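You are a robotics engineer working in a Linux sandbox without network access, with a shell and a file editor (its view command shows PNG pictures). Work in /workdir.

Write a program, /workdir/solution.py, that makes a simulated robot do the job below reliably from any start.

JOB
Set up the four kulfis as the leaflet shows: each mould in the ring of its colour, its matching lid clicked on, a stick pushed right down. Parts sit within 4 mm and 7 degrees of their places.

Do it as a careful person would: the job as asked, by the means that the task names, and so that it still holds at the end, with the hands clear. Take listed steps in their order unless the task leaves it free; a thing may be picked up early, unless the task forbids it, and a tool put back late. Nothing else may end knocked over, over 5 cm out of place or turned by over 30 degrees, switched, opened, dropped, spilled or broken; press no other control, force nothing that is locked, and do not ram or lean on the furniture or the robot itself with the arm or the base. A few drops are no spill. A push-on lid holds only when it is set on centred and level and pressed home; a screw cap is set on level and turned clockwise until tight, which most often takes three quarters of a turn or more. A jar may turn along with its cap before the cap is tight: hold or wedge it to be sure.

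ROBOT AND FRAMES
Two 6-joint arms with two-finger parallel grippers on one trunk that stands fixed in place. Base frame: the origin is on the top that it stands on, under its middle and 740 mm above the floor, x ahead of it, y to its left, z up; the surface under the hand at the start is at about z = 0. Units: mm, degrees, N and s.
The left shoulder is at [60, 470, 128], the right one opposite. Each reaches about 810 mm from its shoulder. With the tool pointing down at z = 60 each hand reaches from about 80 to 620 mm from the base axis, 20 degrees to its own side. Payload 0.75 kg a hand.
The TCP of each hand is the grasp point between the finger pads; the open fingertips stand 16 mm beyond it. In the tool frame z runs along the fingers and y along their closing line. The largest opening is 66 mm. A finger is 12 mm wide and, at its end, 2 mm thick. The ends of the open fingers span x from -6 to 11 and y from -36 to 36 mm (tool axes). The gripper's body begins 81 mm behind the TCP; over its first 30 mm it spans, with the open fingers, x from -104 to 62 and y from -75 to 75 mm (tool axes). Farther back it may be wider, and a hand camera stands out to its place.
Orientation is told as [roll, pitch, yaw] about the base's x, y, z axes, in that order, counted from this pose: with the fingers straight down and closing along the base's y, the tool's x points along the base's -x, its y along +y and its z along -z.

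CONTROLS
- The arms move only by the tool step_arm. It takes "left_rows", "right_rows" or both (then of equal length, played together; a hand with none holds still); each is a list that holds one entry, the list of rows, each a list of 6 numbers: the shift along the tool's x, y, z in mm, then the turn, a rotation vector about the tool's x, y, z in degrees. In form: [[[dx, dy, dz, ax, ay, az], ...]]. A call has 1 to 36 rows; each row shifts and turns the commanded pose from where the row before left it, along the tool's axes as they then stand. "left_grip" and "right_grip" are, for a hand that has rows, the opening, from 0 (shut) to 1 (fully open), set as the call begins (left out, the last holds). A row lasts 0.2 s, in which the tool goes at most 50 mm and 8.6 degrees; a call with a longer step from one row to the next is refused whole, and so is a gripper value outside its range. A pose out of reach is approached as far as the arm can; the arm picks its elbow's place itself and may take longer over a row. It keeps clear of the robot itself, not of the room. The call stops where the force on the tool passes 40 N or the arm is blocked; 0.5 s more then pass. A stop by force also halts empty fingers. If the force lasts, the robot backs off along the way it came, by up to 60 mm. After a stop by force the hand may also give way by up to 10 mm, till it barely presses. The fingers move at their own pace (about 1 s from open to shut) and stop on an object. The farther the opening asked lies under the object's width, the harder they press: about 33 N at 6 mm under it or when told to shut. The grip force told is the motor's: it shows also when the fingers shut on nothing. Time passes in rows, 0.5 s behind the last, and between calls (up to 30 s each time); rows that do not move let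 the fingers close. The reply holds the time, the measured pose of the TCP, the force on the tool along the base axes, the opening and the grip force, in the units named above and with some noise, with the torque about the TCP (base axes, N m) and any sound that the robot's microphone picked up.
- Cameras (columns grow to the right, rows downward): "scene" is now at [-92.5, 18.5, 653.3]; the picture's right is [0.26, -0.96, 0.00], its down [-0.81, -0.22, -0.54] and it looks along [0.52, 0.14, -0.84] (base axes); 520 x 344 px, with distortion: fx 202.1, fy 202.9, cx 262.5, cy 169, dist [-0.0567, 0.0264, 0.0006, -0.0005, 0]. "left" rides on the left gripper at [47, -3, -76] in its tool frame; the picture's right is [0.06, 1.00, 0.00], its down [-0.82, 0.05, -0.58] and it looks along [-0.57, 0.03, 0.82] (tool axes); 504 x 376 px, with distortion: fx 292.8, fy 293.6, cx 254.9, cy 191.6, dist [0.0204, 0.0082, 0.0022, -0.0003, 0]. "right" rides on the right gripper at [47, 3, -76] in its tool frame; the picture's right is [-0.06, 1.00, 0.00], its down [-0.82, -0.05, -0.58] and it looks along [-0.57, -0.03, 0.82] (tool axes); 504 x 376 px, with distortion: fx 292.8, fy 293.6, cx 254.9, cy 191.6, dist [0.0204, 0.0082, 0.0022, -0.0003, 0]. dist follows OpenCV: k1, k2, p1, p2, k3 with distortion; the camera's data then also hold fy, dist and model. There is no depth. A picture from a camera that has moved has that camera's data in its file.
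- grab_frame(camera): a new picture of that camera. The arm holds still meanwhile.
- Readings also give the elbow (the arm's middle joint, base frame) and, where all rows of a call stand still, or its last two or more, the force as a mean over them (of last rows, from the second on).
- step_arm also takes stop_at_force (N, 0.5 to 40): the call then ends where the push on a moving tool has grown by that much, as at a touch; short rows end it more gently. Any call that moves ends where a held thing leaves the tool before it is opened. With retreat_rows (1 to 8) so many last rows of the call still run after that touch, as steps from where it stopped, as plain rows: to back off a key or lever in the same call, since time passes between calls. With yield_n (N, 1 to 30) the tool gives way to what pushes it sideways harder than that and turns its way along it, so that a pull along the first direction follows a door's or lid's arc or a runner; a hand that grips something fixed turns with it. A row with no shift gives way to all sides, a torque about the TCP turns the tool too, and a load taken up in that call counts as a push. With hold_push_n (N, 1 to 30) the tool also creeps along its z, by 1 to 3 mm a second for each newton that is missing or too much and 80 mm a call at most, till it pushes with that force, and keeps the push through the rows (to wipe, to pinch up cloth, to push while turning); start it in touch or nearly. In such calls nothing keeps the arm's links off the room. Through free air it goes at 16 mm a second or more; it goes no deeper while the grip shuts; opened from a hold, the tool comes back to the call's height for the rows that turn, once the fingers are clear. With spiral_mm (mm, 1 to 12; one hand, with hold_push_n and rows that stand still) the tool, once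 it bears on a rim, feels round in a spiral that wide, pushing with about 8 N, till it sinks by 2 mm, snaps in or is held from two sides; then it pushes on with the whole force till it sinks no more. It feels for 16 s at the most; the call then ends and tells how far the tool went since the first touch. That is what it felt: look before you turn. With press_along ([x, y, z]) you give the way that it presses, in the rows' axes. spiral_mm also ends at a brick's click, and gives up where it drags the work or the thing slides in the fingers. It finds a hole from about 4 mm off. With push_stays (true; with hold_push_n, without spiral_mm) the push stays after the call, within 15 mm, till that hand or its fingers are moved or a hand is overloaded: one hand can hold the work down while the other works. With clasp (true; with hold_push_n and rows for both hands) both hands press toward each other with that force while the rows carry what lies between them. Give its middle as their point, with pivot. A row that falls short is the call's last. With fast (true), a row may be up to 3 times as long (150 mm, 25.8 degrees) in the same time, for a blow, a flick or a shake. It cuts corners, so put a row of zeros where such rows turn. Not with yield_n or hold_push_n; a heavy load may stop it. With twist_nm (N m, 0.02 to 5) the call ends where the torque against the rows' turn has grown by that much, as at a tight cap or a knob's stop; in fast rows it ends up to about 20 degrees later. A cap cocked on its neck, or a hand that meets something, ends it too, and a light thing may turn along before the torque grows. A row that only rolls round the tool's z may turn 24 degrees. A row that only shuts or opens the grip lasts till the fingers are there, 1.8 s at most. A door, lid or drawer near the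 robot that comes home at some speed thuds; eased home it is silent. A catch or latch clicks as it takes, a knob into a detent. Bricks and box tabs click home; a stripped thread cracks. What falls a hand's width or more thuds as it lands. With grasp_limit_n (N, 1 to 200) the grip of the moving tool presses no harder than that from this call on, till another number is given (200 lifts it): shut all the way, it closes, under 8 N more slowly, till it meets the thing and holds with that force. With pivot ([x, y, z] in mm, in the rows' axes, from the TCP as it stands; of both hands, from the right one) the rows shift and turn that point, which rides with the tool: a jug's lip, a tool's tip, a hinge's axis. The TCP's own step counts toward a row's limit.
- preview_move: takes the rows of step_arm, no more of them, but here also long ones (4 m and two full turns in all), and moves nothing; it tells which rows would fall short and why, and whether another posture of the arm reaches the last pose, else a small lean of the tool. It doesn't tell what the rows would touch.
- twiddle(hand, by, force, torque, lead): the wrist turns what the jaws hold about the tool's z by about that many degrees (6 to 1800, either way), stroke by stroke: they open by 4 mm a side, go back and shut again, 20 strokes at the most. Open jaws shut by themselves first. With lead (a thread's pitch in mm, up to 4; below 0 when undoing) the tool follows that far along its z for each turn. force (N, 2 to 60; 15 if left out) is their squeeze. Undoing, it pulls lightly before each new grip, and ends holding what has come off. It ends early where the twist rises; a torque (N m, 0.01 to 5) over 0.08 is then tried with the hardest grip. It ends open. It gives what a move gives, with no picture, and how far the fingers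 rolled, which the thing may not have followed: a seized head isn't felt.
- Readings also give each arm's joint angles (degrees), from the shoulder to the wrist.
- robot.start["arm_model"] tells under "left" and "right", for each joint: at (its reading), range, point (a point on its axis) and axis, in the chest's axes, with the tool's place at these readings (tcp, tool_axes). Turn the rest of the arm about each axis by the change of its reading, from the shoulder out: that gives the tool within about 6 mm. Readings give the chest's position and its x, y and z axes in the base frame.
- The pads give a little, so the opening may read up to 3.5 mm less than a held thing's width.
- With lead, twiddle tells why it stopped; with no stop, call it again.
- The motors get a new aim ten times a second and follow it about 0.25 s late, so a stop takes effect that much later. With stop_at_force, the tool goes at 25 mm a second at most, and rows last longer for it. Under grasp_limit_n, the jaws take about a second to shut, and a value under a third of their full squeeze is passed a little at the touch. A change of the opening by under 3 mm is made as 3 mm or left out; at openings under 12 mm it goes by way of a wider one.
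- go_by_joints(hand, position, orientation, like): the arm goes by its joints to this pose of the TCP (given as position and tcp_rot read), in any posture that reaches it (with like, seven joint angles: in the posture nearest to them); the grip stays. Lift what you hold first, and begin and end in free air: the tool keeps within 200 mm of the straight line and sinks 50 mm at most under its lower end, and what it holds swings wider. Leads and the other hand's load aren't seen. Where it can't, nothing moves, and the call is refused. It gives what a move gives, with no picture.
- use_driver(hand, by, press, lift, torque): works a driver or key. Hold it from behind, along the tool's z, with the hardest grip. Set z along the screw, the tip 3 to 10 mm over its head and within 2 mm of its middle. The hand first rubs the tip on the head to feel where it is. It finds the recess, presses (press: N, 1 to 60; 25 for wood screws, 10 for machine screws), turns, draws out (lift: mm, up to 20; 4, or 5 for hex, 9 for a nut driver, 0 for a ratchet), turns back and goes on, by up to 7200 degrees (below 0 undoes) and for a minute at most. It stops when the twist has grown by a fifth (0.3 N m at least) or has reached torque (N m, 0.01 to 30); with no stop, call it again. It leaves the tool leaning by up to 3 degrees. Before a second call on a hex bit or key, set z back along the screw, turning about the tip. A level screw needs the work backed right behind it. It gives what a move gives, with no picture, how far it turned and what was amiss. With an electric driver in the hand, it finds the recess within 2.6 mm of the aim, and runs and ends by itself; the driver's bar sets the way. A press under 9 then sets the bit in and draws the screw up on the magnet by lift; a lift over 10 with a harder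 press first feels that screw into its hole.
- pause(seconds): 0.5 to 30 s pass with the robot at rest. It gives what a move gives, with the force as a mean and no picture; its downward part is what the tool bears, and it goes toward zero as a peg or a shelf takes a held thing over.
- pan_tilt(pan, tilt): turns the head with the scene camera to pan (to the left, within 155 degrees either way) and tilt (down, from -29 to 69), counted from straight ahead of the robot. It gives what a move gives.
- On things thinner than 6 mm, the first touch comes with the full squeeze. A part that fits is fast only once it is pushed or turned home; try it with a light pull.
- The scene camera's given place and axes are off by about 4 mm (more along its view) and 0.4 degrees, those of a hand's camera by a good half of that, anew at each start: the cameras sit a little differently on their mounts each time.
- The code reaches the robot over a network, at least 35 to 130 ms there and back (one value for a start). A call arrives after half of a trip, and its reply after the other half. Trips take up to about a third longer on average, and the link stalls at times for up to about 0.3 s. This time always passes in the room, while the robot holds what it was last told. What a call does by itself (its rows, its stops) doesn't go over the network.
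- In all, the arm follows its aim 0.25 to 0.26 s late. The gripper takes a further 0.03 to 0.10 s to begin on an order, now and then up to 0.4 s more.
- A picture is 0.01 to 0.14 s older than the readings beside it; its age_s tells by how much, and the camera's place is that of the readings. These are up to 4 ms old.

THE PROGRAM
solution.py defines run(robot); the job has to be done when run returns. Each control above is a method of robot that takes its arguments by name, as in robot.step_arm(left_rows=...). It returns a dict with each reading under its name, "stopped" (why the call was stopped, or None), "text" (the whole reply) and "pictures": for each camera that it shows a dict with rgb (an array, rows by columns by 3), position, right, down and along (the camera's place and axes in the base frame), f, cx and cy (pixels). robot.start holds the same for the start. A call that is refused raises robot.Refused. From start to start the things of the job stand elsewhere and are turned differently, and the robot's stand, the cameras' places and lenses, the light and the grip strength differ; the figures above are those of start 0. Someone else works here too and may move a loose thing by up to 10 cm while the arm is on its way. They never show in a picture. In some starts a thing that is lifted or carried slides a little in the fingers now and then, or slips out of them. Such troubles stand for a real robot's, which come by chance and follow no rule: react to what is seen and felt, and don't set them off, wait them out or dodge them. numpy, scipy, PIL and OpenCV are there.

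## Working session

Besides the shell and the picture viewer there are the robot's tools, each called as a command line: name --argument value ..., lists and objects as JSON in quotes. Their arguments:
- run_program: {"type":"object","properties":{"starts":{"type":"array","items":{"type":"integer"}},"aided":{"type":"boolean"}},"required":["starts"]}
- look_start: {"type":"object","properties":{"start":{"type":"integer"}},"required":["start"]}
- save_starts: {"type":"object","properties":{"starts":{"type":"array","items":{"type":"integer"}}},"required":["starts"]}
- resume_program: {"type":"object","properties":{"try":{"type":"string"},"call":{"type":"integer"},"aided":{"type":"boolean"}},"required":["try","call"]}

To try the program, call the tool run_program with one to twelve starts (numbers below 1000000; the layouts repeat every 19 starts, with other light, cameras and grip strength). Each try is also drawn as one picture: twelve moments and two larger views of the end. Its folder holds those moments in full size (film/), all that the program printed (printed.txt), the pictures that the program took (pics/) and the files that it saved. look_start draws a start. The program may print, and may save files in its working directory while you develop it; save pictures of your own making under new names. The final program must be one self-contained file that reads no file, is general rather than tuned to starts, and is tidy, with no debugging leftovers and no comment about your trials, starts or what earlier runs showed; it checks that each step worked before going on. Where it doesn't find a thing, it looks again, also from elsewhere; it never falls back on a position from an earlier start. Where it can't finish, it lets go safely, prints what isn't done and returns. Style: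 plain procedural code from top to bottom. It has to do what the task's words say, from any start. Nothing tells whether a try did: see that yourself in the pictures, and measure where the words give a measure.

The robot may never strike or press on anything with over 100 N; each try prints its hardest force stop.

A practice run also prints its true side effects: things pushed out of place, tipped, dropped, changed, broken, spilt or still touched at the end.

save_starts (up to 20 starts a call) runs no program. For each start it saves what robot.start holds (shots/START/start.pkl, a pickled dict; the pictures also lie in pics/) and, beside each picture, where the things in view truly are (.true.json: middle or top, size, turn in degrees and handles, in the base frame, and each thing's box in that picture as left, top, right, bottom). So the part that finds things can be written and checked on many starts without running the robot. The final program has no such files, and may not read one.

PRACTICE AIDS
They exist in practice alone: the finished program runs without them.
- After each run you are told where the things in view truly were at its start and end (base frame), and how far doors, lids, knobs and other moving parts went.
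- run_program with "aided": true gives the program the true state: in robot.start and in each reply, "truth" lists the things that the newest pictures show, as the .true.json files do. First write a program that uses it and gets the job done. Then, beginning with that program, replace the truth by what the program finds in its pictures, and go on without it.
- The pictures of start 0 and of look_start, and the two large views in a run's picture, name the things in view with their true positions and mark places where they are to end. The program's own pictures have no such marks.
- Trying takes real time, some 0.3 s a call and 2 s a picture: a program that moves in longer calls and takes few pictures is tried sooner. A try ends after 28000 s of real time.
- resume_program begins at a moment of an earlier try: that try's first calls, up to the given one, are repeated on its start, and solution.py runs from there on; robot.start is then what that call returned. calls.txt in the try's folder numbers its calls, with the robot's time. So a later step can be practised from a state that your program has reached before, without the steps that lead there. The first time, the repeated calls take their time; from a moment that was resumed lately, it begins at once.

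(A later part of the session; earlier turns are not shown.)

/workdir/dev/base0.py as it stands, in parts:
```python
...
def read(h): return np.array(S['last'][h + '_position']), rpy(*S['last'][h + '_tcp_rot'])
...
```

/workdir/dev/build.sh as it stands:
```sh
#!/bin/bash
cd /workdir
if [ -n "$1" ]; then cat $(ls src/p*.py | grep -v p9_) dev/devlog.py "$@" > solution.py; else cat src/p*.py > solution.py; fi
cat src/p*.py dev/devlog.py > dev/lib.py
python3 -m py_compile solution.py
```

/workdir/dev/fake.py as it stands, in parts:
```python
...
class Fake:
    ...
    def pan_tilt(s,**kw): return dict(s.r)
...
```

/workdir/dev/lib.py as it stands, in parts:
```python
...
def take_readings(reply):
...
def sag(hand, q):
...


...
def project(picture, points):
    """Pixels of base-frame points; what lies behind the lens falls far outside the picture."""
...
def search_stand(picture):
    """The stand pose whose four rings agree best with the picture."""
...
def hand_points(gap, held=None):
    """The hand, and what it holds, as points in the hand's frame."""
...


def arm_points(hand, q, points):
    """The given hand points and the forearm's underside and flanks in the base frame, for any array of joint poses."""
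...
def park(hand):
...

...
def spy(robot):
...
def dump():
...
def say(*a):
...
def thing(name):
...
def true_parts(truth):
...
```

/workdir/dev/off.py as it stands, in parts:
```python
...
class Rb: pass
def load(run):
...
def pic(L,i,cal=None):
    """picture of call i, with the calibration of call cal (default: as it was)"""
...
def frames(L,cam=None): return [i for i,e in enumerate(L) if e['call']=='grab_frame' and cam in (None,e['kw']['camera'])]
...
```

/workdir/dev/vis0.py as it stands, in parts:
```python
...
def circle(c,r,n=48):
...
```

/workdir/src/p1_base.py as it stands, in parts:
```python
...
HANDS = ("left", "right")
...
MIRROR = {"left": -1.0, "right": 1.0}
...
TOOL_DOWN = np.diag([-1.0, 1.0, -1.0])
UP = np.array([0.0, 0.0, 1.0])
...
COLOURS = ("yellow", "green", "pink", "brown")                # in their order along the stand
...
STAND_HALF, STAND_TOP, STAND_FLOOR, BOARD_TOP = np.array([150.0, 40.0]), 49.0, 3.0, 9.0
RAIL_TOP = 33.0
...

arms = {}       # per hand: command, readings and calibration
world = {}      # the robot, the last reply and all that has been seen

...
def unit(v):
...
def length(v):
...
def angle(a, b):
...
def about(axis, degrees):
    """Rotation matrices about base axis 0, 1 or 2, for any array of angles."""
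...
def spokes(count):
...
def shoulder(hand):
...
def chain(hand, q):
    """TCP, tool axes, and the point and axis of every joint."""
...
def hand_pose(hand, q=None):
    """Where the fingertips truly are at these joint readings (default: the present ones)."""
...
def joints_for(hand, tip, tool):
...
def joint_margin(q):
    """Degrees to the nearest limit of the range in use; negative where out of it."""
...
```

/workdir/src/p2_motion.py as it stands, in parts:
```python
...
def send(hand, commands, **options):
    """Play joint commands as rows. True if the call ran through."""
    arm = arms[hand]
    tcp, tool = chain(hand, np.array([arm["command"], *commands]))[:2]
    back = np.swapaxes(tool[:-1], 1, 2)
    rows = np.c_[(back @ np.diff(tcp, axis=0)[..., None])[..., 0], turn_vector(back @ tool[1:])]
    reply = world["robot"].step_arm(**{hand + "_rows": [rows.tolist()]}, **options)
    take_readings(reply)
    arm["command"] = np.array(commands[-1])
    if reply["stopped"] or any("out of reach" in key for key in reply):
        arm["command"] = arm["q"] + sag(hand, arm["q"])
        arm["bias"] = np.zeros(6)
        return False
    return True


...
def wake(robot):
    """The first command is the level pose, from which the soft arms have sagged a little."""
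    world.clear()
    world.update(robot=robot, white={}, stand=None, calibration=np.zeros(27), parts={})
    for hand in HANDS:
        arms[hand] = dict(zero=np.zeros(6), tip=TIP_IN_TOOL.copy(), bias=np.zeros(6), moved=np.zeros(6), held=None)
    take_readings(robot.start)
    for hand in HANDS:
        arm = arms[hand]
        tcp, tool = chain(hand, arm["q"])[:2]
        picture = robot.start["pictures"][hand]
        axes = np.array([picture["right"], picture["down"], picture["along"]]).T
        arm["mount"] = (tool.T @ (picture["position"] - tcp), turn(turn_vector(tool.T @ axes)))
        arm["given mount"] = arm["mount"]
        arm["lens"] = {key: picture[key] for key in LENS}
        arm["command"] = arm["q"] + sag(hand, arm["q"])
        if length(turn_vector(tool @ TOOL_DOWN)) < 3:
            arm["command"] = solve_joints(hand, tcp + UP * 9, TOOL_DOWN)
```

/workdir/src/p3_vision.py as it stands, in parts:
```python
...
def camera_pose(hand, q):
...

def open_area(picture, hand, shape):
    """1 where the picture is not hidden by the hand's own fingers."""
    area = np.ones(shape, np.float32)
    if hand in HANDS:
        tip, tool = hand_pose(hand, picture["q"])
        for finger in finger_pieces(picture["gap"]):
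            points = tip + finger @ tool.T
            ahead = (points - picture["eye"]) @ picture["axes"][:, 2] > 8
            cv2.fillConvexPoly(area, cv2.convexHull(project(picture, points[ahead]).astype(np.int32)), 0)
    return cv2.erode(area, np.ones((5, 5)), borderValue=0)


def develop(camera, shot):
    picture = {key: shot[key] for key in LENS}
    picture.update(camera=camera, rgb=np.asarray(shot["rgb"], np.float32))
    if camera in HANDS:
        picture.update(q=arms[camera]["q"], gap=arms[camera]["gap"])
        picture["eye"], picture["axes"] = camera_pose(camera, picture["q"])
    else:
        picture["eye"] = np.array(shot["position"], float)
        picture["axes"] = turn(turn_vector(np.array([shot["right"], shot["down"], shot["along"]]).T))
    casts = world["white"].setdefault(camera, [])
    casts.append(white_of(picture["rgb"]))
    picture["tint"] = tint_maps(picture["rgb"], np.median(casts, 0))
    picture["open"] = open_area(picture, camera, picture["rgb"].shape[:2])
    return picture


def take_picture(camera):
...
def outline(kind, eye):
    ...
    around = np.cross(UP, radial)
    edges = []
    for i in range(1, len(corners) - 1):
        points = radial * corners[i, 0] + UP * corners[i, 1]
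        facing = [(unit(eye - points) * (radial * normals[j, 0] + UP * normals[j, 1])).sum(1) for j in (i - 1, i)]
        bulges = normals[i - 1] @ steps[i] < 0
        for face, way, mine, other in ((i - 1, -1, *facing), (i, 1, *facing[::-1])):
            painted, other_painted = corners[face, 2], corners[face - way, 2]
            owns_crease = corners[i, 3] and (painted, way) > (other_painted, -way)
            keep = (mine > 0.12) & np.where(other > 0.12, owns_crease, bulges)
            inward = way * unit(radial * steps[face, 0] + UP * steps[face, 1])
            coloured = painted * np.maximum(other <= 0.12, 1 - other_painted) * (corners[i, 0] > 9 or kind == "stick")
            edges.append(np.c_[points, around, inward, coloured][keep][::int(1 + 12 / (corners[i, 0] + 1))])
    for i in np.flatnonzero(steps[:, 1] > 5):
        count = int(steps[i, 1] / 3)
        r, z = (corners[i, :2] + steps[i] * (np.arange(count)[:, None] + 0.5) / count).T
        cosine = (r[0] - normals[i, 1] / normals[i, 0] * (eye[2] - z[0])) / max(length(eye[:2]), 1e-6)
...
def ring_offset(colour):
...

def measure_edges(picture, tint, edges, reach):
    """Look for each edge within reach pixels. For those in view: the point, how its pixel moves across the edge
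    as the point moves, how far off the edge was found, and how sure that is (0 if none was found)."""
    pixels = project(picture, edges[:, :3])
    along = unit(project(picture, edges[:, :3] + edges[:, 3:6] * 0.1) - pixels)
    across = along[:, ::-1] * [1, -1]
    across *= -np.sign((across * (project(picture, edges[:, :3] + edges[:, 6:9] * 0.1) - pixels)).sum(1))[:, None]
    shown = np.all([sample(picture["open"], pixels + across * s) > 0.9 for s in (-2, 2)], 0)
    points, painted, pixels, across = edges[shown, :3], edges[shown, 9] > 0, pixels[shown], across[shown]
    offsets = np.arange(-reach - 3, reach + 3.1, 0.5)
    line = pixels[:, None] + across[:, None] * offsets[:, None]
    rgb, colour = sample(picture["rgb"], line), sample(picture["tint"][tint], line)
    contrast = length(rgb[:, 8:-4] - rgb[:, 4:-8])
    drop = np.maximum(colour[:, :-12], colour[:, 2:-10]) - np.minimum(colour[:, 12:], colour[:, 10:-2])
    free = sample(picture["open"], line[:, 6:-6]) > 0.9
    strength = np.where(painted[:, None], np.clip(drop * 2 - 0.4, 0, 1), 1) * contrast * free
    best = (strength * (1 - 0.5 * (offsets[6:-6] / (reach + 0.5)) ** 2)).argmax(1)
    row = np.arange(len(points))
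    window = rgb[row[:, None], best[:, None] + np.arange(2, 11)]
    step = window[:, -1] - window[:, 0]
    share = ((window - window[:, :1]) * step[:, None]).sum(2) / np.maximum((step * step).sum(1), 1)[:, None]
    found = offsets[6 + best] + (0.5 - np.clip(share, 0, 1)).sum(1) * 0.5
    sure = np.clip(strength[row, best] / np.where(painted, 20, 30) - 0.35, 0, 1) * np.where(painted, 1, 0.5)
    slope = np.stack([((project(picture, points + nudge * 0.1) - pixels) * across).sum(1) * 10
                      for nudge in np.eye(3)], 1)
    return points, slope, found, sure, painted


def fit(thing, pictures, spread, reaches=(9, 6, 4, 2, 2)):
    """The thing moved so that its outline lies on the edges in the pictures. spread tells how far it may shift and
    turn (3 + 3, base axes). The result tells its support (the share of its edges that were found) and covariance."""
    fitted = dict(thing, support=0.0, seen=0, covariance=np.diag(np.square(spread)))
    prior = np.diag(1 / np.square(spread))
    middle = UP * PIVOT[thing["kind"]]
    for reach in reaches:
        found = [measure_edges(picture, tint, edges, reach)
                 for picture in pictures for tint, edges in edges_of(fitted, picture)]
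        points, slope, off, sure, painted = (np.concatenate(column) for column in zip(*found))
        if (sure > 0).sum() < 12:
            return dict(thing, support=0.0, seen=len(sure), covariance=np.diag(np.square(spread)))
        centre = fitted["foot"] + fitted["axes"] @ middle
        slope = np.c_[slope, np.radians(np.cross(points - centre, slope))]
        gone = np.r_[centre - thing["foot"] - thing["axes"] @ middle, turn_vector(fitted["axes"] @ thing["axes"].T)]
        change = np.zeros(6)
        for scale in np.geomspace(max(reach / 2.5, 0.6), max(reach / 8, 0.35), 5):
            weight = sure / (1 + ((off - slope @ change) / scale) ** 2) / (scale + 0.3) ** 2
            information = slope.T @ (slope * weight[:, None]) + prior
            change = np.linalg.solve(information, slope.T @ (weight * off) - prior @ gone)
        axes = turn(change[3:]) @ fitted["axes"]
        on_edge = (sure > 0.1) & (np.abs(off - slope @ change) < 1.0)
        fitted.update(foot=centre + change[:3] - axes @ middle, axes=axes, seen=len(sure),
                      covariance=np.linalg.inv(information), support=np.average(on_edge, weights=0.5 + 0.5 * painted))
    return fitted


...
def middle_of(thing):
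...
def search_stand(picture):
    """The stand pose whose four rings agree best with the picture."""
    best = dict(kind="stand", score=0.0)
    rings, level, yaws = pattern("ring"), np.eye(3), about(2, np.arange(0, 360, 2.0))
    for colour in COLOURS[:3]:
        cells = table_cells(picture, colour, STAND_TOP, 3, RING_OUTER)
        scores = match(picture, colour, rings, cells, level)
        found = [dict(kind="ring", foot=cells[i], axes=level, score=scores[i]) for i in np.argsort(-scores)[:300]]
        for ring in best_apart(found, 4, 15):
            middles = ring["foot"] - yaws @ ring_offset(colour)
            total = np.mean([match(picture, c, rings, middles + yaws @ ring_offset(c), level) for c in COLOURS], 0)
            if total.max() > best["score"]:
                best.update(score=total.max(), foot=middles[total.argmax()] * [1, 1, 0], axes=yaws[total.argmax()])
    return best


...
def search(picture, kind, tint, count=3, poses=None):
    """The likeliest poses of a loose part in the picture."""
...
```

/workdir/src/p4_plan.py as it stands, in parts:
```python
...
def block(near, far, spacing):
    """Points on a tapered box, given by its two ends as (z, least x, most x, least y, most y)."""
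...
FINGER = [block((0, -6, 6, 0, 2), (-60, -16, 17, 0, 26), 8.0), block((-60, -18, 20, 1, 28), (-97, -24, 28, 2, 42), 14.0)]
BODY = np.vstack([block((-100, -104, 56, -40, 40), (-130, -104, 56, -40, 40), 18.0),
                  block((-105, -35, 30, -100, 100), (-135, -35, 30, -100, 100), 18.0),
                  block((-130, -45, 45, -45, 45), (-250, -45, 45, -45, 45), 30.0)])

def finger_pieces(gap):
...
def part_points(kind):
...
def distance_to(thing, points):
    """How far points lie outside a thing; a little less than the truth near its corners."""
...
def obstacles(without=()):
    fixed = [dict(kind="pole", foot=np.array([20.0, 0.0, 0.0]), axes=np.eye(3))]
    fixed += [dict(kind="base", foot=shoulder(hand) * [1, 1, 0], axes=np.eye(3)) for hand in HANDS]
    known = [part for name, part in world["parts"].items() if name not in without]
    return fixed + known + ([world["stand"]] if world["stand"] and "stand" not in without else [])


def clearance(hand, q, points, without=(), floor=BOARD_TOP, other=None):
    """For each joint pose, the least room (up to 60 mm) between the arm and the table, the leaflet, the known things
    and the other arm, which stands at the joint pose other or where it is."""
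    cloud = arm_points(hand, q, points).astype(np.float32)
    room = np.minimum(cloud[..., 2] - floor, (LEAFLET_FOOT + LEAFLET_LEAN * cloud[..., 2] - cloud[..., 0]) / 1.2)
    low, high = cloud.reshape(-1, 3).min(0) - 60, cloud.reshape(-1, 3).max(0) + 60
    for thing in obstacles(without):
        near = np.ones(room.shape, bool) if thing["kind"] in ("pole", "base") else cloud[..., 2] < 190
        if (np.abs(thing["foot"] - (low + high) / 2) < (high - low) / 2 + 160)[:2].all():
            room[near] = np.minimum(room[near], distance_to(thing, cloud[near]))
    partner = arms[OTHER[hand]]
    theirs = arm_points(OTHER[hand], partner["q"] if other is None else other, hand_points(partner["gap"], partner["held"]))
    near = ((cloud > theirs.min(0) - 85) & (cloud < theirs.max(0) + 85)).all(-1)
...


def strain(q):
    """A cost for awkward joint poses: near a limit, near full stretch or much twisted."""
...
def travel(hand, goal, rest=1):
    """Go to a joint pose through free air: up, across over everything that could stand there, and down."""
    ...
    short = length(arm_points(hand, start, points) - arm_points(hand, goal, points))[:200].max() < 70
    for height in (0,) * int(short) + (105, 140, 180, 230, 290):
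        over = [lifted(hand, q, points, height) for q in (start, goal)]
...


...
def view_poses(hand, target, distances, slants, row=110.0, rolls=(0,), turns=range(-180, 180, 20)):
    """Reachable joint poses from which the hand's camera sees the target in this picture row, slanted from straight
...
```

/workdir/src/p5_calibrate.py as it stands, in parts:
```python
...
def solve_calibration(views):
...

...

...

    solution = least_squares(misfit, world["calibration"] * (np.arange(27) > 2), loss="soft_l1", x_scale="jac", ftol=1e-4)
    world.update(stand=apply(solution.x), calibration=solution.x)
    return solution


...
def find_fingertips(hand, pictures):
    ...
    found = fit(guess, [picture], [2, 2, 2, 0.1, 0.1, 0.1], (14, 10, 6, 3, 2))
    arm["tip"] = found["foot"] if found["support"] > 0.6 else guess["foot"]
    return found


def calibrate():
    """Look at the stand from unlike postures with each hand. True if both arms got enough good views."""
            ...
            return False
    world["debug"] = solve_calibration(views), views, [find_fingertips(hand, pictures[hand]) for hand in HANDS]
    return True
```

```bash
cd /workdir && sed -i 's/owns_crease = corners\[i, 3\] and/owns_crease = corners[i, 3] > 0 and/' src/p3_vision.py && cat dev/t_collect.py dev/fake.py && ls runs && ls /tmp/*.py /tmp/*.pkl; cat runs/008_start0*/log.txt | head -40
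```

```text
def run(robot):
    wake(spy(robot)); robot = world['robot']
    try: main(robot)
    finally: dump()
def main(robot):
    for h in HANDS: print(park(h))
    for pan in (-15, 30, 8):
        take_readings(robot.pan_tilt(pan=pan, tilt=55)); p = take_picture('scene')
    world['stand'] = search_stand(p); T = true_parts(world['truth']); world['parts'].update(T)
    st = [t for t in world['truth'] if t['name'] == 'kulfi stand'][0]
    t = time.time(); say(calibrate(), time.time() - t)
    sol, views, tips = world['debug']
    print('stand err', world['stand']['foot'][:2] - st['centre'][:2], turn_vector(world['stand']['axes'])[2], st['yaw'], 'cost', sol.cost)
    print(sol.x[3:].reshape(2, 12)); print(sol.fun[27:].reshape(-1, 6))
    for f in tips: print('tip', f['foot'], f['support'])
    for name, part in T.items():
        h = 'left' if name[0] == 'mould' else 'right'
        if name[0] == 'stick' and name[1] % 2: continue
        for dist, slant, tn in ((170, 45, -40), (150, 20, 10), (170, 50, 40)):
            q, sight = view_poses(h, middle_of(part), (dist, dist + 40), (slant, slant + 10), 110, (-30, 0, 30), (tn - 20, tn, tn + 20))
            if not len(q): continue
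            cost = strain(q) + np.maximum(25 - clearance(h, q, hand_points(66)), 0)
            if cost.min() < 8 and travel(h, q[cost.argmin()]): take_picture(h); say(name)
    # one hand seen by the other
    tip = np.array([260, 0, 240.])
    park('left'); park('right')
    for R in (about(2, 45) @ about(1, -20) @ TOOL_DOWN, about(2, 120) @ TOOL_DOWN):
        travel('right', joints_for('right', tip, R))
        q, sight = view_poses('left', tip - R[:, 2] * 90, (270, 300), (80, 90, 100), 130, (0,), range(-40, 41, 10))
        cost = strain(q) + np.maximum(25 - clearance('left', q, hand_points(66)), 0)
        travel('left', q[cost.argmin()]); take_picture('left'); say('hand'); park('left')
"""kinematic stand-in for dry runs: no physics, start pictures only"""
import sys,pickle,json,numpy as np,importlib.util
spec=importlib.util.spec_from_file_location('sol','/workdir/solution.py'); S=importlib.util.module_from_spec(spec); spec.loader.exec_module(S)
class Fake:
    class Refused(Exception): pass
    def __init__(s,n):
        s.start=pickle.load(open(f'/workdir/shots/{n}/start.pkl','rb')); s.start['truth']=json.load(open(f'/workdir/shots/{n}/pics/000_scene.true.json'))['things']
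        s.r={k:v for k,v in s.start.items() if k!='pictures'}; s.cmd={h:(np.array(s.r[h+'_position'])+[0,0,9],S.TOOL_DOWN) for h in S.HANDS}
    def step_arm(s,**kw):
        for h in S.HANDS:
            if h+'_rows' in kw:
                p,R=s.cmd[h]
                for r in kw[h+'_rows'][0]:
                    assert np.linalg.norm(r[:3])<=50 and np.linalg.norm(r[3:])<=8.6,r
                    p=p+R@r[:3]; R=R@S.turn(r[3:]); s.r['time']+=0.2
                s.cmd[h]=p,R; q=S.solve_joints(h,p,R); q=q-S.sag(h,q); p,R=S.chain(h,q)[:2]
                s.r[h+'_position']=p; s.r[h+'_tcp_rot']=S.Rotation.from_matrix(R@S.TOOL_DOWN).as_euler('xyz',degrees=True); s.r[h+'_joint angles']=np.insert(q,2,0)
                if h+'_grip' in kw: s.r[h+'_finger_gap']=66*kw[h+'_grip']
        s.r['time']+=0.6; return dict(s.r)
    def pan_tilt(s,**kw): return dict(s.r)
    def pause(s,**kw): return dict(s.r)
    def grab_frame(s,camera): return dict(pictures={camera:s.start['pictures'][camera]},truth=s.start['truth'])
if __name__=='__main__':
    import os; os.chdir('/tmp'); S.run(Fake(int(sys.argv[1])))
002_start1
003_start0
004_start13
004_start2
005_start13
005_start2
006_start13
007_start13
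008_start0
008_start16
008_start6
008_start8
/tmp/D.pkl
/tmp/col.py
/tmp/f2.py
/tmp/lid.pkl
/tmp/log.pkl
/tmp/m.py
/tmp/mould.pkl
/tmp/stick.pkl
/tmp/t1.py
/tmp/t2.py
/tmp/t3.py
/tmp/t4.pycat: 'runs/008_start0*/log.txt': No such file or directory
```

View /workdir/start0/pics/000_scene.png

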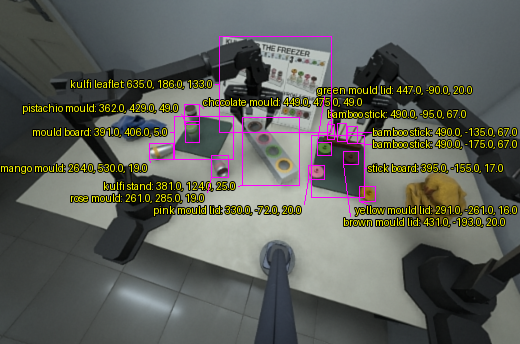

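```bash
cd /workdir && cat > /tmp/l.py <<'E'
import json,glob,numpy as np
for n in range(19):
    T={}
    for f in glob.glob(f'shots/{n}/pics/*.true.json'):
        for t in json.load(open(f))['things']: T[t['name']+str(np.round(t['centre'][1]/8) if 'bamboo' in t['name'] else '')]=t
    s=T['kulfi stand']; print(n,'stand',np.round(s['centre'][:2]),round(s['yaw']),end=' | ')
    for k in ('mango','pistachio','rose','chocolate'):
        t=T.get(k+' mould'); print('%d,%d,%d%s'%(*t['centre'],'L' if t['tilt']>45 else '') if t else '?',end=' ')
    print('|',end=' ')
    for k in ('yellow','green','pink','brown'):
        t=T.get(k+' mould lid'); print('%d,%d%s'%(*t['centre'][:2],'T%d'%t['tilt'] if t['tilt']>3 else '') if t else '?',end=' ')
    print('|',end=' ')
    S=sorted([t['centre'] for k,t in T.items() if 'bamboo' in k],key=lambda c:c[1]); print(len(S),np.round(S[0][:2]),np.round(S[-1][:2]))
print(json.dumps(T['kulfi stand'])); print(json.dumps(T['mango mould'])); print(json.dumps(T['stick board'])); print([k for k in T])
E
python3 /tmp/l.py; ls runs/008_start0; cat runs/008_start0/printed.txt | tail -30
```

```text
0 stand [381. 124.] 45 | 264,530,19L 362,429,49 261,285,19L 449,475,49 | 291,-261T13 447,-90 330,-72 431,-193 | 4 [ 490. -215.] [490. -95.]
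1 stand [381. 185.] 130 | 394,509,49 465,421,49 314,490,49 477,564,49 | 305,-195 413,-5T20 316,-58 404,-152 | 4 [ 490. -165.] [490. -45.]
2 stand [311.  88.] -33 | 273,505,20L 348,316,49 263,350,49 364,396,49 | 266,-252 337,-143 266,-158 381,-308T16 | 4 [ 440. -265.] [ 440. -145.]
3 stand [304. 139.] 3 | 344,327,49 409,285,49 215,305,19L 364,491,19L | 266,-252 354,-158 269,-112 338,-266 | 4 [ 440. -265.] [ 440. -145.]
4 stand [310.  95.] 111 | 217,487,40 418,364,49 301,385,49 352,466,49 | 248,-271 379,-136 266,-158 384,-260 | 4 [ 440. -265.] [ 440. -145.]
5 stand [361.  14.] 144 | 295,328,49 473,318,49 254,249,19L 425,399,49 | 288,-355T13 392,-198 316,-208 435,-306 | 4 [ 490. -315.] [ 490. -195.]
6 stand [363. -14.] 115 | 343,360,49 425,219,49 330,195,49 453,358,49 | 322,-410T16 414,-242 316,-258 438,-384 | 4 [ 490. -365.] [ 490. -245.]
7 stand [308.  -4.] 163 | 288,412,49 335,269,49 269,330,49 426,397,49 | 266,-252 391,-144 266,-158 354,-252 | 4 [ 440. -265.] [ 440. -145.]
8 stand [354. 173.] -60 | 316,537,49 462,343,19L 341,400,49 411,480,49 | 243,-202T15 354,-58 274,-53 380,-206T18 | 4 [ 440. -165.] [440. -45.]
9 stand [357.  50.] 42 | 338,354,49 453,297,49 345,268,49 398,419,49 | 316,-302 432,-191 327,-165 420,-323 | 4 [ 490. -315.] [ 490. -195.]
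10 stand [316. 138.] -22 | 276,455,49 390,318,49 309,314,49 372,435,49 | 266,-252 354,-158 279,-137 354,-252 | 4 [ 440. -265.] [ 440. -145.]
11 stand [335. 165.] 147 | 336,457,49 362,359,49 253,378,19L 457,501,49 | 308,-210 404,-108 316,-108 429,-259T16 | 4 [ 490. -215.] [490. -95.]
12 stand [326.  89.] -39 | 246,443,49 381,298,49 251,357,49 354,407,49 | 249,-237 348,-154 266,-120 337,-247 | 4 [ 420. -271.] [ 435. -152.]
13 stand [417. 128.] -80 | 314,548,19L 457,348,49 371,408,49 450,430,49 | 316,-259 406,-142 325,-106 424,-243 | 4 [ 491. -249.] [ 492. -129.]
14 stand [301. 119.] -178 | 324,424,49 363,338,49 252,293,49 387,471,19L | 256,-278 354,-158 266,-158 354,-252 | 4 [ 440. -265.] [ 440. -145.]
15 stand [317.  62.] -178 | 215,560,20L 355,417,49 251,439,49 413,566,49 | 294,-208T16 380,-41 278,-49 391,-177 | 4 [ 439. -161.] [436. -41.]
16 stand [296. 143.] 173 | 259,439,49 427,385,49 331,215,23L 454,503,20L | 266,-252 354,-158 266,-158 347,-292 | 4 [ 440. -265.] [ 440. -145.]
17 stand [309. 172.] 41 | 335,614,19L 394,387,49 272,381,49 384,600,19L | 245,-199T16 386,-24 272,-24 382,-174 | 4 [ 440. -165.] [440. -45.]
18 stand [344. 113.] 4 | 307,386,49 458,225,49 333,281,49 425,373,49 | 316,-302 445,-210 363,-185 406,-333 | 4 [ 490. -315.] [ 490. -195.]
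{"name": "kulfi stand", "centre": [344.0, 113.0, 25.0], "size": [300.0, 80.0, 49.0], "yaw": 4.0, "tilt": 0, "foot_top_z": [0.0, 49.0], "box": [242, -1, 344, 226]}
{"name": "mango mould", "centre": [307.0, 386.0, 49.0], "size": [46.0, 46.0, 80.0], "yaw": 76.0, "tilt": 0, "foot_top_z": [9.0, 89.0]}
{"name": "stick board", "centre": [395.0, -255.0, 17.0], "size": [190.0, 240.0, 33.0], "yaw": -90.0, "tilt": 0, "foot_top_z": [0.0, 33.0], "box": [-7, 33, 45, 154]}
['kulfi stand', 'mango mould', 'bamboo stick-24.0', 'pistachio mould', 'bamboo stick-29.0', 'rose mould', 'bamboo stick-34.0', 'chocolate mould', 'bamboo stick-39.0', 'yellow mould lid', 'green mould lid', 'pink mould lid', 'brown mould lid', 'stick board', 'mould board', 'kulfi leaflet']
calls.txt
film
film.png
log.pkl
pics
printed.txt
solution.py
#74 t131 ('mould', 'brown')
#76 t133 ('mould', 'brown')
#78 t136 ('lid', 'yellow')
#80 t138 ('lid', 'yellow')
#82 t141 ('lid', 'yellow')
#84 t144 ('lid', 'green')
#86 t146 ('lid', 'green')
#88 t148 ('lid', 'green')
#90 t150 ('lid', 'pink')
#92 t153 ('lid', 'pink')
#94 t156 ('lid', 'pink')
#96 t159 ('lid', 'brown')
#98 t161 ('lid', 'brown')
#100 t163 ('lid', 'brown')
#105 t176 hand
Traceback (most recent call last):
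  File "solution.py", line 834, in run
    try: main(robot)
         ~~~~^^^^^^^
  File "solution.py", line 859, in main
    travel('right', joints_for('right', tip, R))
    ~~~~~~^^^^^^^^^^^^^^^^^^^^^^^^^^^^^^^^^^^^^^
  File "solution.py", line 688, in travel
    legs = [np.linspace(a, b, int(np.abs(b - a).max() / 2) + 2) for a, b in zip([start, *over], [*over, goal])]
                              ~~~^^^^^^^^^^^^^^^^^^^^^^^^^
ValueError: cannot convert float NaN to integer
```

```bash
cd /workdir && dev/build.sh dev/t_collect.py && cat > /tmp/b.py <<'E'
from off import *
ims=[]
for run in ('008_start0','008_start8'):
    L=load(run); i=frames(L,'left')[-1]; p=pic(L,i)
    im=cv2.resize(np.clip((p['rgb']/255)**0.6*255,0,255).astype(np.uint8)[...,::-1],None,fx=1.6,fy=1.6,interpolation=cv2.INTER_CUBIC)
    P=arm_points('right',arms['right']['q'],hand_points(arms['right']['gap']))
    im2=im.copy()
    for u in project(p,P):
        if abs(u).max()<2000: cv2.circle(im2,tuple(np.round((u+0.5)*1.6-0.5).astype(int)),1,(0,0,255),-1)
    ims+= [im[::-1,::-1],im2[::-1,::-1]]; break
cv2.imwrite('v/body.png',np.hstack(ims))
# joint stiffness
for run in ('008_start0','008_start8'):
    L=load(run)
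    for h in HANDS:
        A=[];B=[]
        for e,n in zip(L[1:-1],L[2:]):
            if e['call']!='step_arm': continue
            r=e['r']; a=n['arms'][h]
            if n['call']!='grab_frame' or h+'_rows' not in e['kw']: continue
            q=a['q']; tcp,tool,pts,ax=chain(h,q); F=np.array(r[h+'_force']); M=np.array(r[h+'_wrist_torque'])
            tau=(np.cross(ax,tcp-pts)@F)/1000+ax@M
            A.append(a['command']-q-sag(h,q)); B.append(tau)
        A=np.array(A);B=np.array(B); print(run,h,len(A),np.array([np.polyfit(A[:,j],B[:,j],1)[0] for j in range(6)]),np.array([np.corrcoef(A[:,j],B[:,j])[0,1] for j in range(6)]),B.std(0),A.std(0))
E
./py /tmp/b.py
```

```text
008_start0 left 20 [-0.17  0.13 -0.73  0.08  0.54 -0.03] [-0.27  0.27 -0.67  0.2   0.39 -0.47] [0.26 0.3  0.8  0.15 0.45 0.03] [0.4  0.64 0.74 0.35 0.32 0.47]
008_start0 right 25 [-0.31  0.04 -0.89 -0.04  0.43 -0.03] [-0.22  0.06 -0.64 -0.12  0.26 -0.42] [0.31 0.47 1.03 0.11 0.71 0.03] [0.23 0.74 0.74 0.3  0.44 0.49]
008_start8 left 20 [ 0.19  0.07 -1.28  0.1   0.62 -0.04] [ 0.24  0.17 -0.8   0.2   0.29 -0.5 ] [0.29 0.23 0.82 0.18 0.49 0.04] [0.36 0.54 0.52 0.39 0.22 0.54]
008_start8 right 25 [-0.31  0.28 -0.91 -0.05  0.81 -0.01] [-0.21  0.38 -0.77 -0.13  0.56 -0.19] [0.28 0.55 1.07 0.13 0.7  0.03] [0.19 0.75 0.9  0.31 0.49 0.44]
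```

View /workdir/v/body.png

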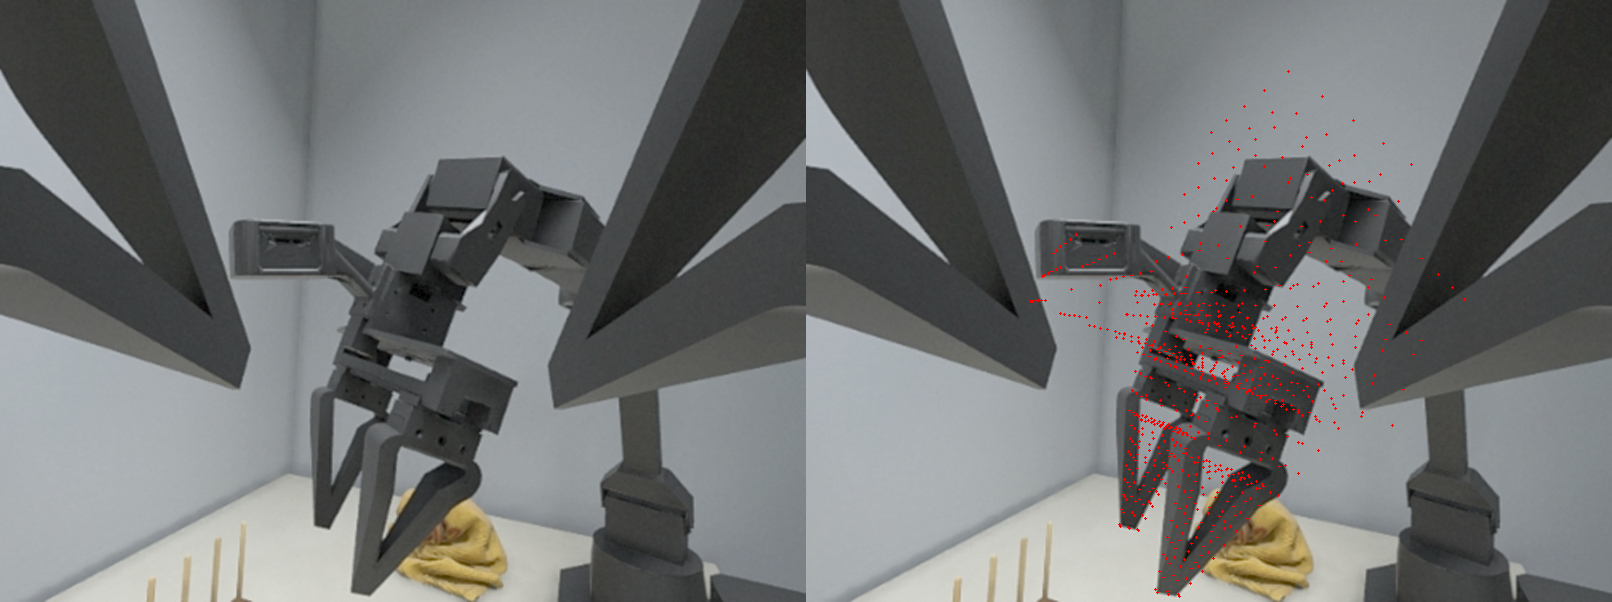

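```bash
cd /workdir && python3 - <<'E'
import re
def sub(f,a,b):
    s=open(f).read(); assert a in s,(f,a); open(f,'w').write(s.replace(a,b,1))
sub('src/p4_plan.py','''BODY = np.vstack([block((-100, -104, 56, -40, 40), (-130, -104, 56, -40, 40), 18.0),
                  block((-105, -35, 30, -100, 100), (-135, -35, 30, -100, 100), 18.0),
                  block((-130, -45, 45, -45, 45), (-250, -45, 45, -45, 45), 30.0)])''',
'''BODY = np.vstack([block((-85, 30, 60, -22, 22), (-125, 30, 60, -22, 22), 15.0),
                  block((-105, -108, -35, -26, 26), (-170, -112, -35, -26, 26), 20.0),
                  block((-97, -32, 30, -78, 78), (-135, -32, 30, -78, 78), 18.0),
                  block((-135, -42, 42, -42, 42), (-250, -42, 42, -42, 42), 28.0)])''')
sub('src/p2_motion.py','''        arm["command"] = arm["q"] + sag(hand, arm["q"])
        arm["bias"] = np.zeros(6)
        return False''','''        arm["command"] = arm["q"].copy()
        return False''')
sub('src/p2_motion.py','parts={})','parts={}, sockets=[])')
sub('src/p4_plan.py','''    return fixed + known + ([world["stand"]]''','''    return fixed + known + world["sockets"] + ([world["stand"]]''')
sub('src/p4_plan.py','''    for height in (0,) * int(short) + (105, 140, 180, 230, 290):''','''    for height in (0,) * int(short) + (105,) * bool(world["sockets"]) + (140, 180, 230, 290):''')
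# occlusion
sub('src/p3_vision.py','''def measure_edges(picture, tint, edges, reach):''','''def hidden(points, eye, others):
    """Which points have one of the other things between them and the eye."""
    rays = points[:, None] + unit(eye - points)[:, None] * np.arange(2.0, 170.0, 6.0)[:, None]
    blocked = np.zeros(len(points), bool)
    for other in others if len(points) else ():
        if distance_to(other, rays[len(rays) // 2]).min() < 130:
            blocked |= (distance_to(other, rays) < -0.3).any(1)
    return blocked


def measure_edges(picture, tint, edges, reach):''')
sub('src/p3_vision.py','def fit(thing, pictures, spread, reaches=(9, 6, 4, 2, 2)):','def fit(thing, pictures, spread, reaches=(9, 6, 4, 2, 2), others=()):')
sub('src/p3_vision.py','''measure_edges(picture, tint, edges, reach)
                 for picture''','''measure_edges(picture, tint, edges[~hidden(edges[:, :3], picture["eye"], others)], reach)
                 for picture''')
sub('src/p3_vision.py','''def open_area(picture, hand, shape):
    """1 where the picture is not hidden by the hand's own fingers."""
    area = np.ones(shape, np.float32)
    if hand in HANDS:
        tip, tool = hand_pose(hand, picture["q"])
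        for finger in finger_pieces(picture["gap"]):
            points = tip + finger @ tool.T
            ahead = (points - picture["eye"]) @ picture["axes"][:, 2] > 8
            cv2.fillConvexPoly(area, cv2.convexHull(project(picture, points[ahead]).astype(np.int32)), 0)
    return cv2.erode(area, np.ones((5, 5)), borderValue=0)
''','''def blank(area, picture, points):
    """Clear the part of the area that the hull of the points covers in the picture."""
    ahead = points[(points - picture["eye"]) @ picture["axes"][:, 2] > 8]
    if len(ahead) > 2:
        cv2.fillConvexPoly(area, cv2.convexHull(project(picture, ahead).astype(np.int32)), 0)


def open_area(picture):
    """1 where the picture is not hidden by fingers."""
    area = np.ones(picture["rgb"].shape[:2], np.float32)
    for hand in HANDS:
        tip, tool = hand_pose(hand)
        for finger in finger_pieces(arms[hand]["gap"]):
            blank(area, picture, tip + finger @ tool.T)
    return cv2.erode(area, np.ones((5, 5)), borderValue=0)
''')
sub('src/p3_vision.py','open_area(picture, camera, picture["rgb"].shape[:2])','open_area(picture)')
E
cat > src/p6_find.py <<'E'
# ---------------------------------------------------------------- finding and following things

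def in_base(hand):
    """What the hand holds, in the base frame."""
    tip, tool = hand_pose(hand)
    held = arms[hand]["held"]
    return dict(held, foot=tip + tool @ held["foot"], axes=tool @ held["axes"])


def others_than(name):
    things = [*world["parts"].values(), world["stand"], *(in_base(hand) for hand in HANDS if arms[hand]["held"])]
    return [thing for thing in things if thing["name"] != name]


def tilt_of(thing):
    return angle(thing["axes"][:, 2], UP)


def look_at(hand, target, distance, slant, name=None, unlike=(), near=None, row=110.0):
    """A picture of a place from about this far and this slanted from straight down, not from the directions in
    unlike, and in a posture like near. None if the hand can't get to see it."""
    arm = arms[hand]
    q, sight = view_poses(hand, target, distance * np.array([1.0, 1.15, 1.35]), slant + np.array([-12, 0, 12]), row,
                          (-30, 0, 30), range(-120, 121, 20))
    eyes = camera_pose(hand, q)[0]
    cost = strain(q) + np.abs(angle(sight, -UP) - slant) / 25 + 2 * (length(eyes - target) / distance - 1)
    cost += length(q - (arm["q"] if near is None else near)) / 100
    cost += sum(5 * np.maximum(1 - angle(sight, other) / 50, 0) for other in unlike)
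    cost += 4 * hidden(np.tile(target, (len(q), 1)), eyes, others_than(name)) * (name is not None)
    points = hand_points(arm["gap"], arm["held"])
    for i in np.argsort(cost)[:80]:
        if clearance(hand, q[i], points, floor=BOARD_TOP if world["sockets"] else 115.0) > 16 and travel(hand, q[i], 2):
            return take_picture(hand)
    return None


def refit(thing, picture, shift=5.0):
    """A known thing fitted to a new picture, in which it may seem shifted by about so much."""
    if thing["kind"] == "stand":
        spread = [shift, shift, 1.5, 0.5, 0.5, shift / 2]
    elif thing["kind"] == "stick":
        spread = [shift, shift, 1.0, 1.0, 1.0, 0.1 if tilt_of(thing) < 45 else shift]
    else:
        spread = [shift, shift, 3.0] + [shift if thing["kind"] == "lid" or tilt_of(thing) > 45 else 1.0] * 3
    reach = np.clip(shift * 1.6 * picture["f"] / length(middle_of(thing) - picture["eye"]), 4, 16)
    return fit(thing, [picture], spread, np.geomspace(reach, 2, 5).round().tolist() + [2], others_than(thing["name"]))


def plain(thing):
    return thing["support"] >= SUPPORT[thing["kind"]] and thing["seen"] >= EDGES[thing["kind"]]


def candidates(picture, name, count):
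    """Fits of a loose part at its likeliest places in the picture, best first, away from all other known things."""
    kind, others = name[0], others_than(name)
    area = picture["open"].copy()
    for other in others:
        if other["kind"] == "stand":
            for colour in COLOURS:
                ring = ring_offset(colour) + spokes(12) * 32 + UP * STAND_TOP
                blank(area, picture, other["foot"] + ring @ other["axes"].T)
        else:
            blank(area, picture, other["foot"] + part_points(other["kind"]) @ other["axes"].T)
    found = []
    for guess in search(dict(picture, open=area), kind, "wood" if kind == "stick" else name[1], count):
        guess["name"] = name
        if kind == "stick" and tilt_of(guess) < 45:
            guess["hidden below"] = RAIL_TOP + 4
        part = refit(guess, picture, 7.0)
        if all(distance_to(other, middle_of(part)) > 0 for other in others):
            found.append(part)
    return sorted(found, key=lambda part: -part["support"])
E
cat > src/p7_grasp.py <<'E'
# ---------------------------------------------------------------- planning grasps

def hold_of(name, tilt):
    """A part in the frame of a hand whose fingers come down on it, tilted from its axis by so much."""
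    lowest, depth = GRASP[name[0]][:2]
    axes = (about(1, -tilt) @ TOOL_DOWN).T
    height = lowest + 6 * abs(np.sin(np.radians(tilt))) + depth * np.cos(np.radians(tilt))
    return dict(name=name, kind=name[0], foot=-UP * depth - axes[:, 2] * height, axes=axes)


def hand_at(hold, thing, azimuth):
    """The hand's pose when the part that it holds is where the thing is."""
    tool = thing["axes"] @ about(2, azimuth) @ hold["axes"].T
    return thing["foot"] - tool @ hold["foot"], tool


def best_azimuth(hand, hold, thing, gap, lift, limit=40.0):
    """From which side the hand best comes to a part that is, or is to be, where the thing is: its cost and azimuth.
    The hand has to get there with open fingers along them, and with the part from above."""
    azimuths = np.arange(-180.0, 180.0, 7.5)
    tip, tool = hand_at(hold, thing, azimuths)
    q = np.stack([joints_for(hand, tip + shift, tool) for shift in (0, -tool[..., 2] * STAND_OFF, UP * lift)], 1)
    smooth = np.nan_to_num(np.abs(q - q[:, :1]).max((1, 2)), nan=99.0) < 45
    costs = np.where(smooth & (joint_margin(q).min(1) > 2), strain(np.nan_to_num(q)).max(1), np.inf)
    fingers, away = np.vstack(finger_pieces(gap)), np.vstack([BODY, finger_pieces(gap)[2], finger_pieces(gap)[3]])
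    best = (limit, None)
    for i in np.argsort(costs):
        if costs[i] >= best[0]:
            break
        tight = clearance(hand, q[i, :2], fingers, [hold["name"]], floor_under(thing) - 5, whole_arm=False).min()
        wide = clearance(hand, q[i], away, [hold["name"]]).min()
        cost = costs[i] + (max(12 - tight, 0) / 4) ** 2 + (max(24 - wide, 0) / 8) ** 2
        if tight > 2.5 and wide > 6 and cost < best[0]:
            best = (cost, azimuths[i])
    return best if best[1] is not None else (np.inf, None)


def floor_under(thing):
    return min((thing["foot"] + part_points(thing["kind"]) @ thing["axes"].T)[:, 2].min(), BOARD_TOP)


def plan_transfer(hand, part, goal):
    """The best way for one hand to take a part to a goal: cost, hold, and the azimuth at the part."""
    _, _, width, opening, lift = GRASP[part["kind"]]
    best = (30.0, None, None)
    for tilt in sorted(range(-80, 81, 10), key=abs):
        hold = hold_of(part["name"], tilt)
        cost = (tilt / 45) ** 2
        cost += best_azimuth(hand, hold, goal, width + 10, lift, best[0] - cost)[0]
        more, azimuth = best_azimuth(hand, hold, part, opening, 40.0, best[0] - cost) if cost < best[0] else (np.inf, None)
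        if cost + more < best[0]:
            best = (cost + more, hold, azimuth)
    return best if best[1] else (np.inf, None, None)
E
python3 - <<'E'
def sub(f,a,b):
    s=open(f).read(); assert a in s,(f,a); open(f,'w').write(s.replace(a,b,1))
sub('/workdir/src/p1_base.py','''
arms = {} ''','''SUPPORT = {"stand": 0.6, "mould": 0.55, "lid": 0.6, "stick": 0.6}     # the least share of found edges for a sure sighting
EDGES = {"stand": 80, "mould": 30, "lid": 30, "stick": 16}            # and the least number of edge points in view
GRASP = {       # height of the fingers' lowest corner, their reach past the axis, width, opening, lift at the goal
    "mould": (59.0, 12.0, 45.8, 66.0, 90.0), "lid": (14.0, 6.0, 16.0, 34.0, 45.0), "stick": (98.5, 6.0, 6.0, 26.0, 105.0),
}
STAND_OFF = 50.0

arms = {} ''')
sub('/workdir/src/p4_plan.py','''def clearance(hand, q, points, without=(), floor=BOARD_TOP, other=None):
    """For each joint pose, the least room (up to 60 mm) between the arm and the table, the leaflet, the known things
    and the other arm, which stands at the joint pose other or where it is."""
    cloud = arm_points(hand, q, points).astype(np.float32)''','''def clearance(hand, q, points, without=(), floor=BOARD_TOP, whole_arm=True):
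    """For each joint pose, the least room (up to 60 mm) between the arm and the table, the leaflet, the known things
    and the other arm."""
    cloud = arm_points(hand, q, points).astype(np.float32)[..., :None if whole_arm else len(points), :]''')
sub('/workdir/src/p4_plan.py','partner["q"] if other is None else other','partner["q"]')
sub('/workdir/src/p3_vision.py','best = dict(kind="stand", score=0.0)','best = dict(name="stand", kind="stand", score=0.0)')
E
dev/build.sh dev/t_collect.py
cat > dev/reach.py <<'E'
from off import *
import json,time
def layout(n):
    r=Rb(); r.start=pickle.load(open(f'/workdir/shots/{n}/start.pkl','rb')); wake(r)
    T={}
    for f in glob.glob(f'/workdir/shots/{n}/pics/*.true.json'):
        for t in json.load(open(f))['things']: T[t['name']+str(np.round(t['centre'][1]/8) if 'bamboo' in t['name'] else '')]=t
    s=T['kulfi stand']; world['stand']=dict(name='stand',kind='stand',foot=np.r_[s['centre'][:2],0],axes=about(2,s['yaw']))
    P=true_parts(T.values())
    for k,p in P.items():
        p['name']=k
        if k[0]=='stick': world['sockets'].append(dict(kind='socket',foot=p['foot']*[1,1,0],axes=np.eye(3)))
    world['parts']=P
    for h in HANDS: arms[h]['q']=joints_for(h,np.array([270.0,-470.0*MIRROR[h],330.0]),TOOL_DOWN)
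    return P
def seat(kind,c):
    s=world['stand']; return dict(kind=kind,foot=s['foot']+s['axes']@ring_offset(c)+UP*dict(mould=3,lid=73,stick=5)[kind],axes=np.eye(3))
def beta(h): return np.degrees(np.arctan2(h['axes'][0,2],-h['axes'][2,2])) if h else np.nan
if __name__=='__main__':
  for n in map(int,sys.argv[1:]):
    P=layout(n); out=[]; t=time.time()
    for kind in ('mould','lid','stick'):
        order=sorted(COLOURS,key=lambda c:-length(seat(kind,c)['foot']-shoulder('left' if kind=='mould' else 'right')))
        for c in order:
            g=seat(kind,c); names=[(kind,c)] if kind!='stick' else [k for k in P if k[0]=='stick' and P[k]['foot'][0]>400 and P[k]['foot'][2]>7]
            res=[(plan_transfer(h,P[k],g),h,k) for h in HANDS for k in names]
            (cost,hold,az),h,k=min(res,key=lambda r:r[0][0])
            out.append('%s%s%.0f/%.0f'%('*' if kind=='mould' and tilt(P[k])>45 else '',h[0].upper(),beta(hold),cost)); P[k]=dict(P[k],**g)
        out.append('|')
    print(n,' '.join(out),'%.0fs'%(time.time()-t),flush=True)
E
(./py dev/reach.py 0 1 2 3 4 5 6 7 8 9 > /tmp/a.txt &  ./py dev/reach.py 10 11 12 13 14 15 16 17 18 > /tmp/b.txt; wait); cat /tmp/a.txt /tmp/b.txt
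```

```text
0 *L-50/3 L0/0 L0/0 *L40/11 | Lnan/inf L-10/4 R-30/5 R-10/4 | L-50/3 R-50/4 R-40/2 R-20/1 | 30s
1 L0/0 L0/0 L0/0 L0/0 | L-40/7 L-10/4 L-10/4 L-40/6 | L-40/2 L-50/3 L-60/4 R-50/3 | 20s
2 L-10/0 L0/0 L0/0 *Lnan/inf | R-30/6 R-20/4 R-20/4 R-30/5 | R-40/2 R-30/1 R-30/1 R-30/1 | 21s
3 *L50/7 *L60/14 L0/0 L0/0 | R-50/7 L-20/4 R-30/5 R-20/5 | L-50/3 R-40/2 R-40/2 R-30/1 | 28s
4 L20/1 L0/0 L0/0 L0/0 | R-40/6 L-30/5 R-20/4 R-10/4 | L-50/3 R-40/2 R-30/1 R-10/1 | 26s
5 L-30/1 L-20/0 *L-70/7 L0/0 | R-20/4 R-10/4 R-10/4 R-10/4 | R-20/1 R-20/1 R-20/1 R-20/1 | 28s
6 L-40/2 L-20/0 L0/0 L0/0 | R-20/4 R-10/4 R-20/4 R0/4 | R-30/1 R-20/1 R-10/0 R0/0 | 26s
7 L-30/2 L-10/0 L0/0 L0/0 | R-10/4 R-20/4 R0/4 R-10/4 | R-20/1 R-10/0 R-10/0 R-10/0 | 26s
8 L0/0 L0/0 *L60/4 L0/0 | L-50/8 L-10/4 L0/4 R-30/6 | L-30/1 L-40/2 L-50/3 R-40/2 | 15s
9 L-10/0 L0/0 L0/0 L0/0 | R-40/7 R-30/5 R-20/4 R0/4 | R-50/3 R-40/2 R-20/1 R0/0 | 18s
10 L0/0 L0/0 L0/0 L10/0 | R-40/6 R40/6 L-30/4 R-30/5 | R-40/2 R-40/2 R-40/2 R-40/2 | 27s
11 L0/0 L0/0 *L-70/5 L0/0 | R-50/6 L-20/4 L-30/5 R-40/6 | L-50/3 R-50/3 R-50/3 R-50/3 | 27s
12 L-10/0 L0/0 L0/0 L10/0 | R-30/6 R-30/5 L-20/4 R-20/4 | R-40/2 R-30/1 R-30/1 R-30/1 | 25s
13 L-20/0 L0/0 L0/0 *L-70/10 | Lnan/inf L-40/6 L-20/4 R-20/4 | L-60/4 R60/5 R-40/2 R-30/1 | 22s
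14 L0/0 L0/0 L0/0 *L60/9 | R-40/6 R-30/5 R-20/4 R-20/4 | L-50/3 R-40/2 R-30/1 R-30/1 | 30s
15 *L-80/18 L0/0 L10/0 L0/0 | R-30/5 R-20/4 L0/4 R-20/4 | L-30/1 R-30/1 R-20/1 R-20/1 | 31s
16 L10/0 L0/0 *Lnan/inf *Lnan/inf | R-40/6 L-40/6 L-30/5 R-30/5 | L-50/3 R-40/2 R-40/2 R-40/2 | 29s
17 *Lnan/inf *L50/9 L0/0 L0/0 | L-50/8 L0/4 L-20/4 R-20/5 | L-30/1 L-40/2 R-40/2 R-30/1 | 26s
18 L0/0 L0/0 L0/0 L0/0 | R-50/7 R-40/6 R-30/5 R-20/5 | R-50/3 R-40/2 R-30/1 R-30/1 | 16s
```

```bash
cd /workdir && sed -i 's/    world\["debug"\] = solve_calibration(views), views, \[find_fingertips(hand, pictures\[hand\]) for hand in HANDS\]/    solve_calibration(views)\n    for hand in HANDS:\n        find_fingertips(hand, pictures[hand])/' src/p5_calibrate.py && python3 - <<'E'
def sub(f,a,b):
    s=open(f).read(); assert a in s,(f,a); open(f,'w').write(s.replace(a,b,1))
sub('/workdir/src/p5_calibrate.py','''else guess["foot"]
    return found
''','''else guess["foot"]
''')
sub('/workdir/src/p5_calibrate.py',''', calibration=solution.x)
    return solution
''',''', calibration=solution.x)
''')
E
cat > dev/t_over.py <<'E'
def run(robot):
    wake(spy(robot)); robot = world['robot']
    try: main(robot)
    finally: dump()
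def main(robot):
    for h in HANDS: park(h)
    take_readings(robot.pan_tilt(pan=8, tilt=55)); p = take_picture('scene')
    world['stand'] = search_stand(p)
    say(calibrate())
    for h, spots in (('left', [(330, 520), (340, 300)]), ('right', [(380, -330), (380, -120)])):
        for xy in spots:
            for slant in (40,):
                say(h, xy, look_at(h, np.r_[xy, 40.0], 320, slant, row=130) is not None)
        park(h)
E
dev/build.sh dev/t_over.py
```

```text
(no output)
```

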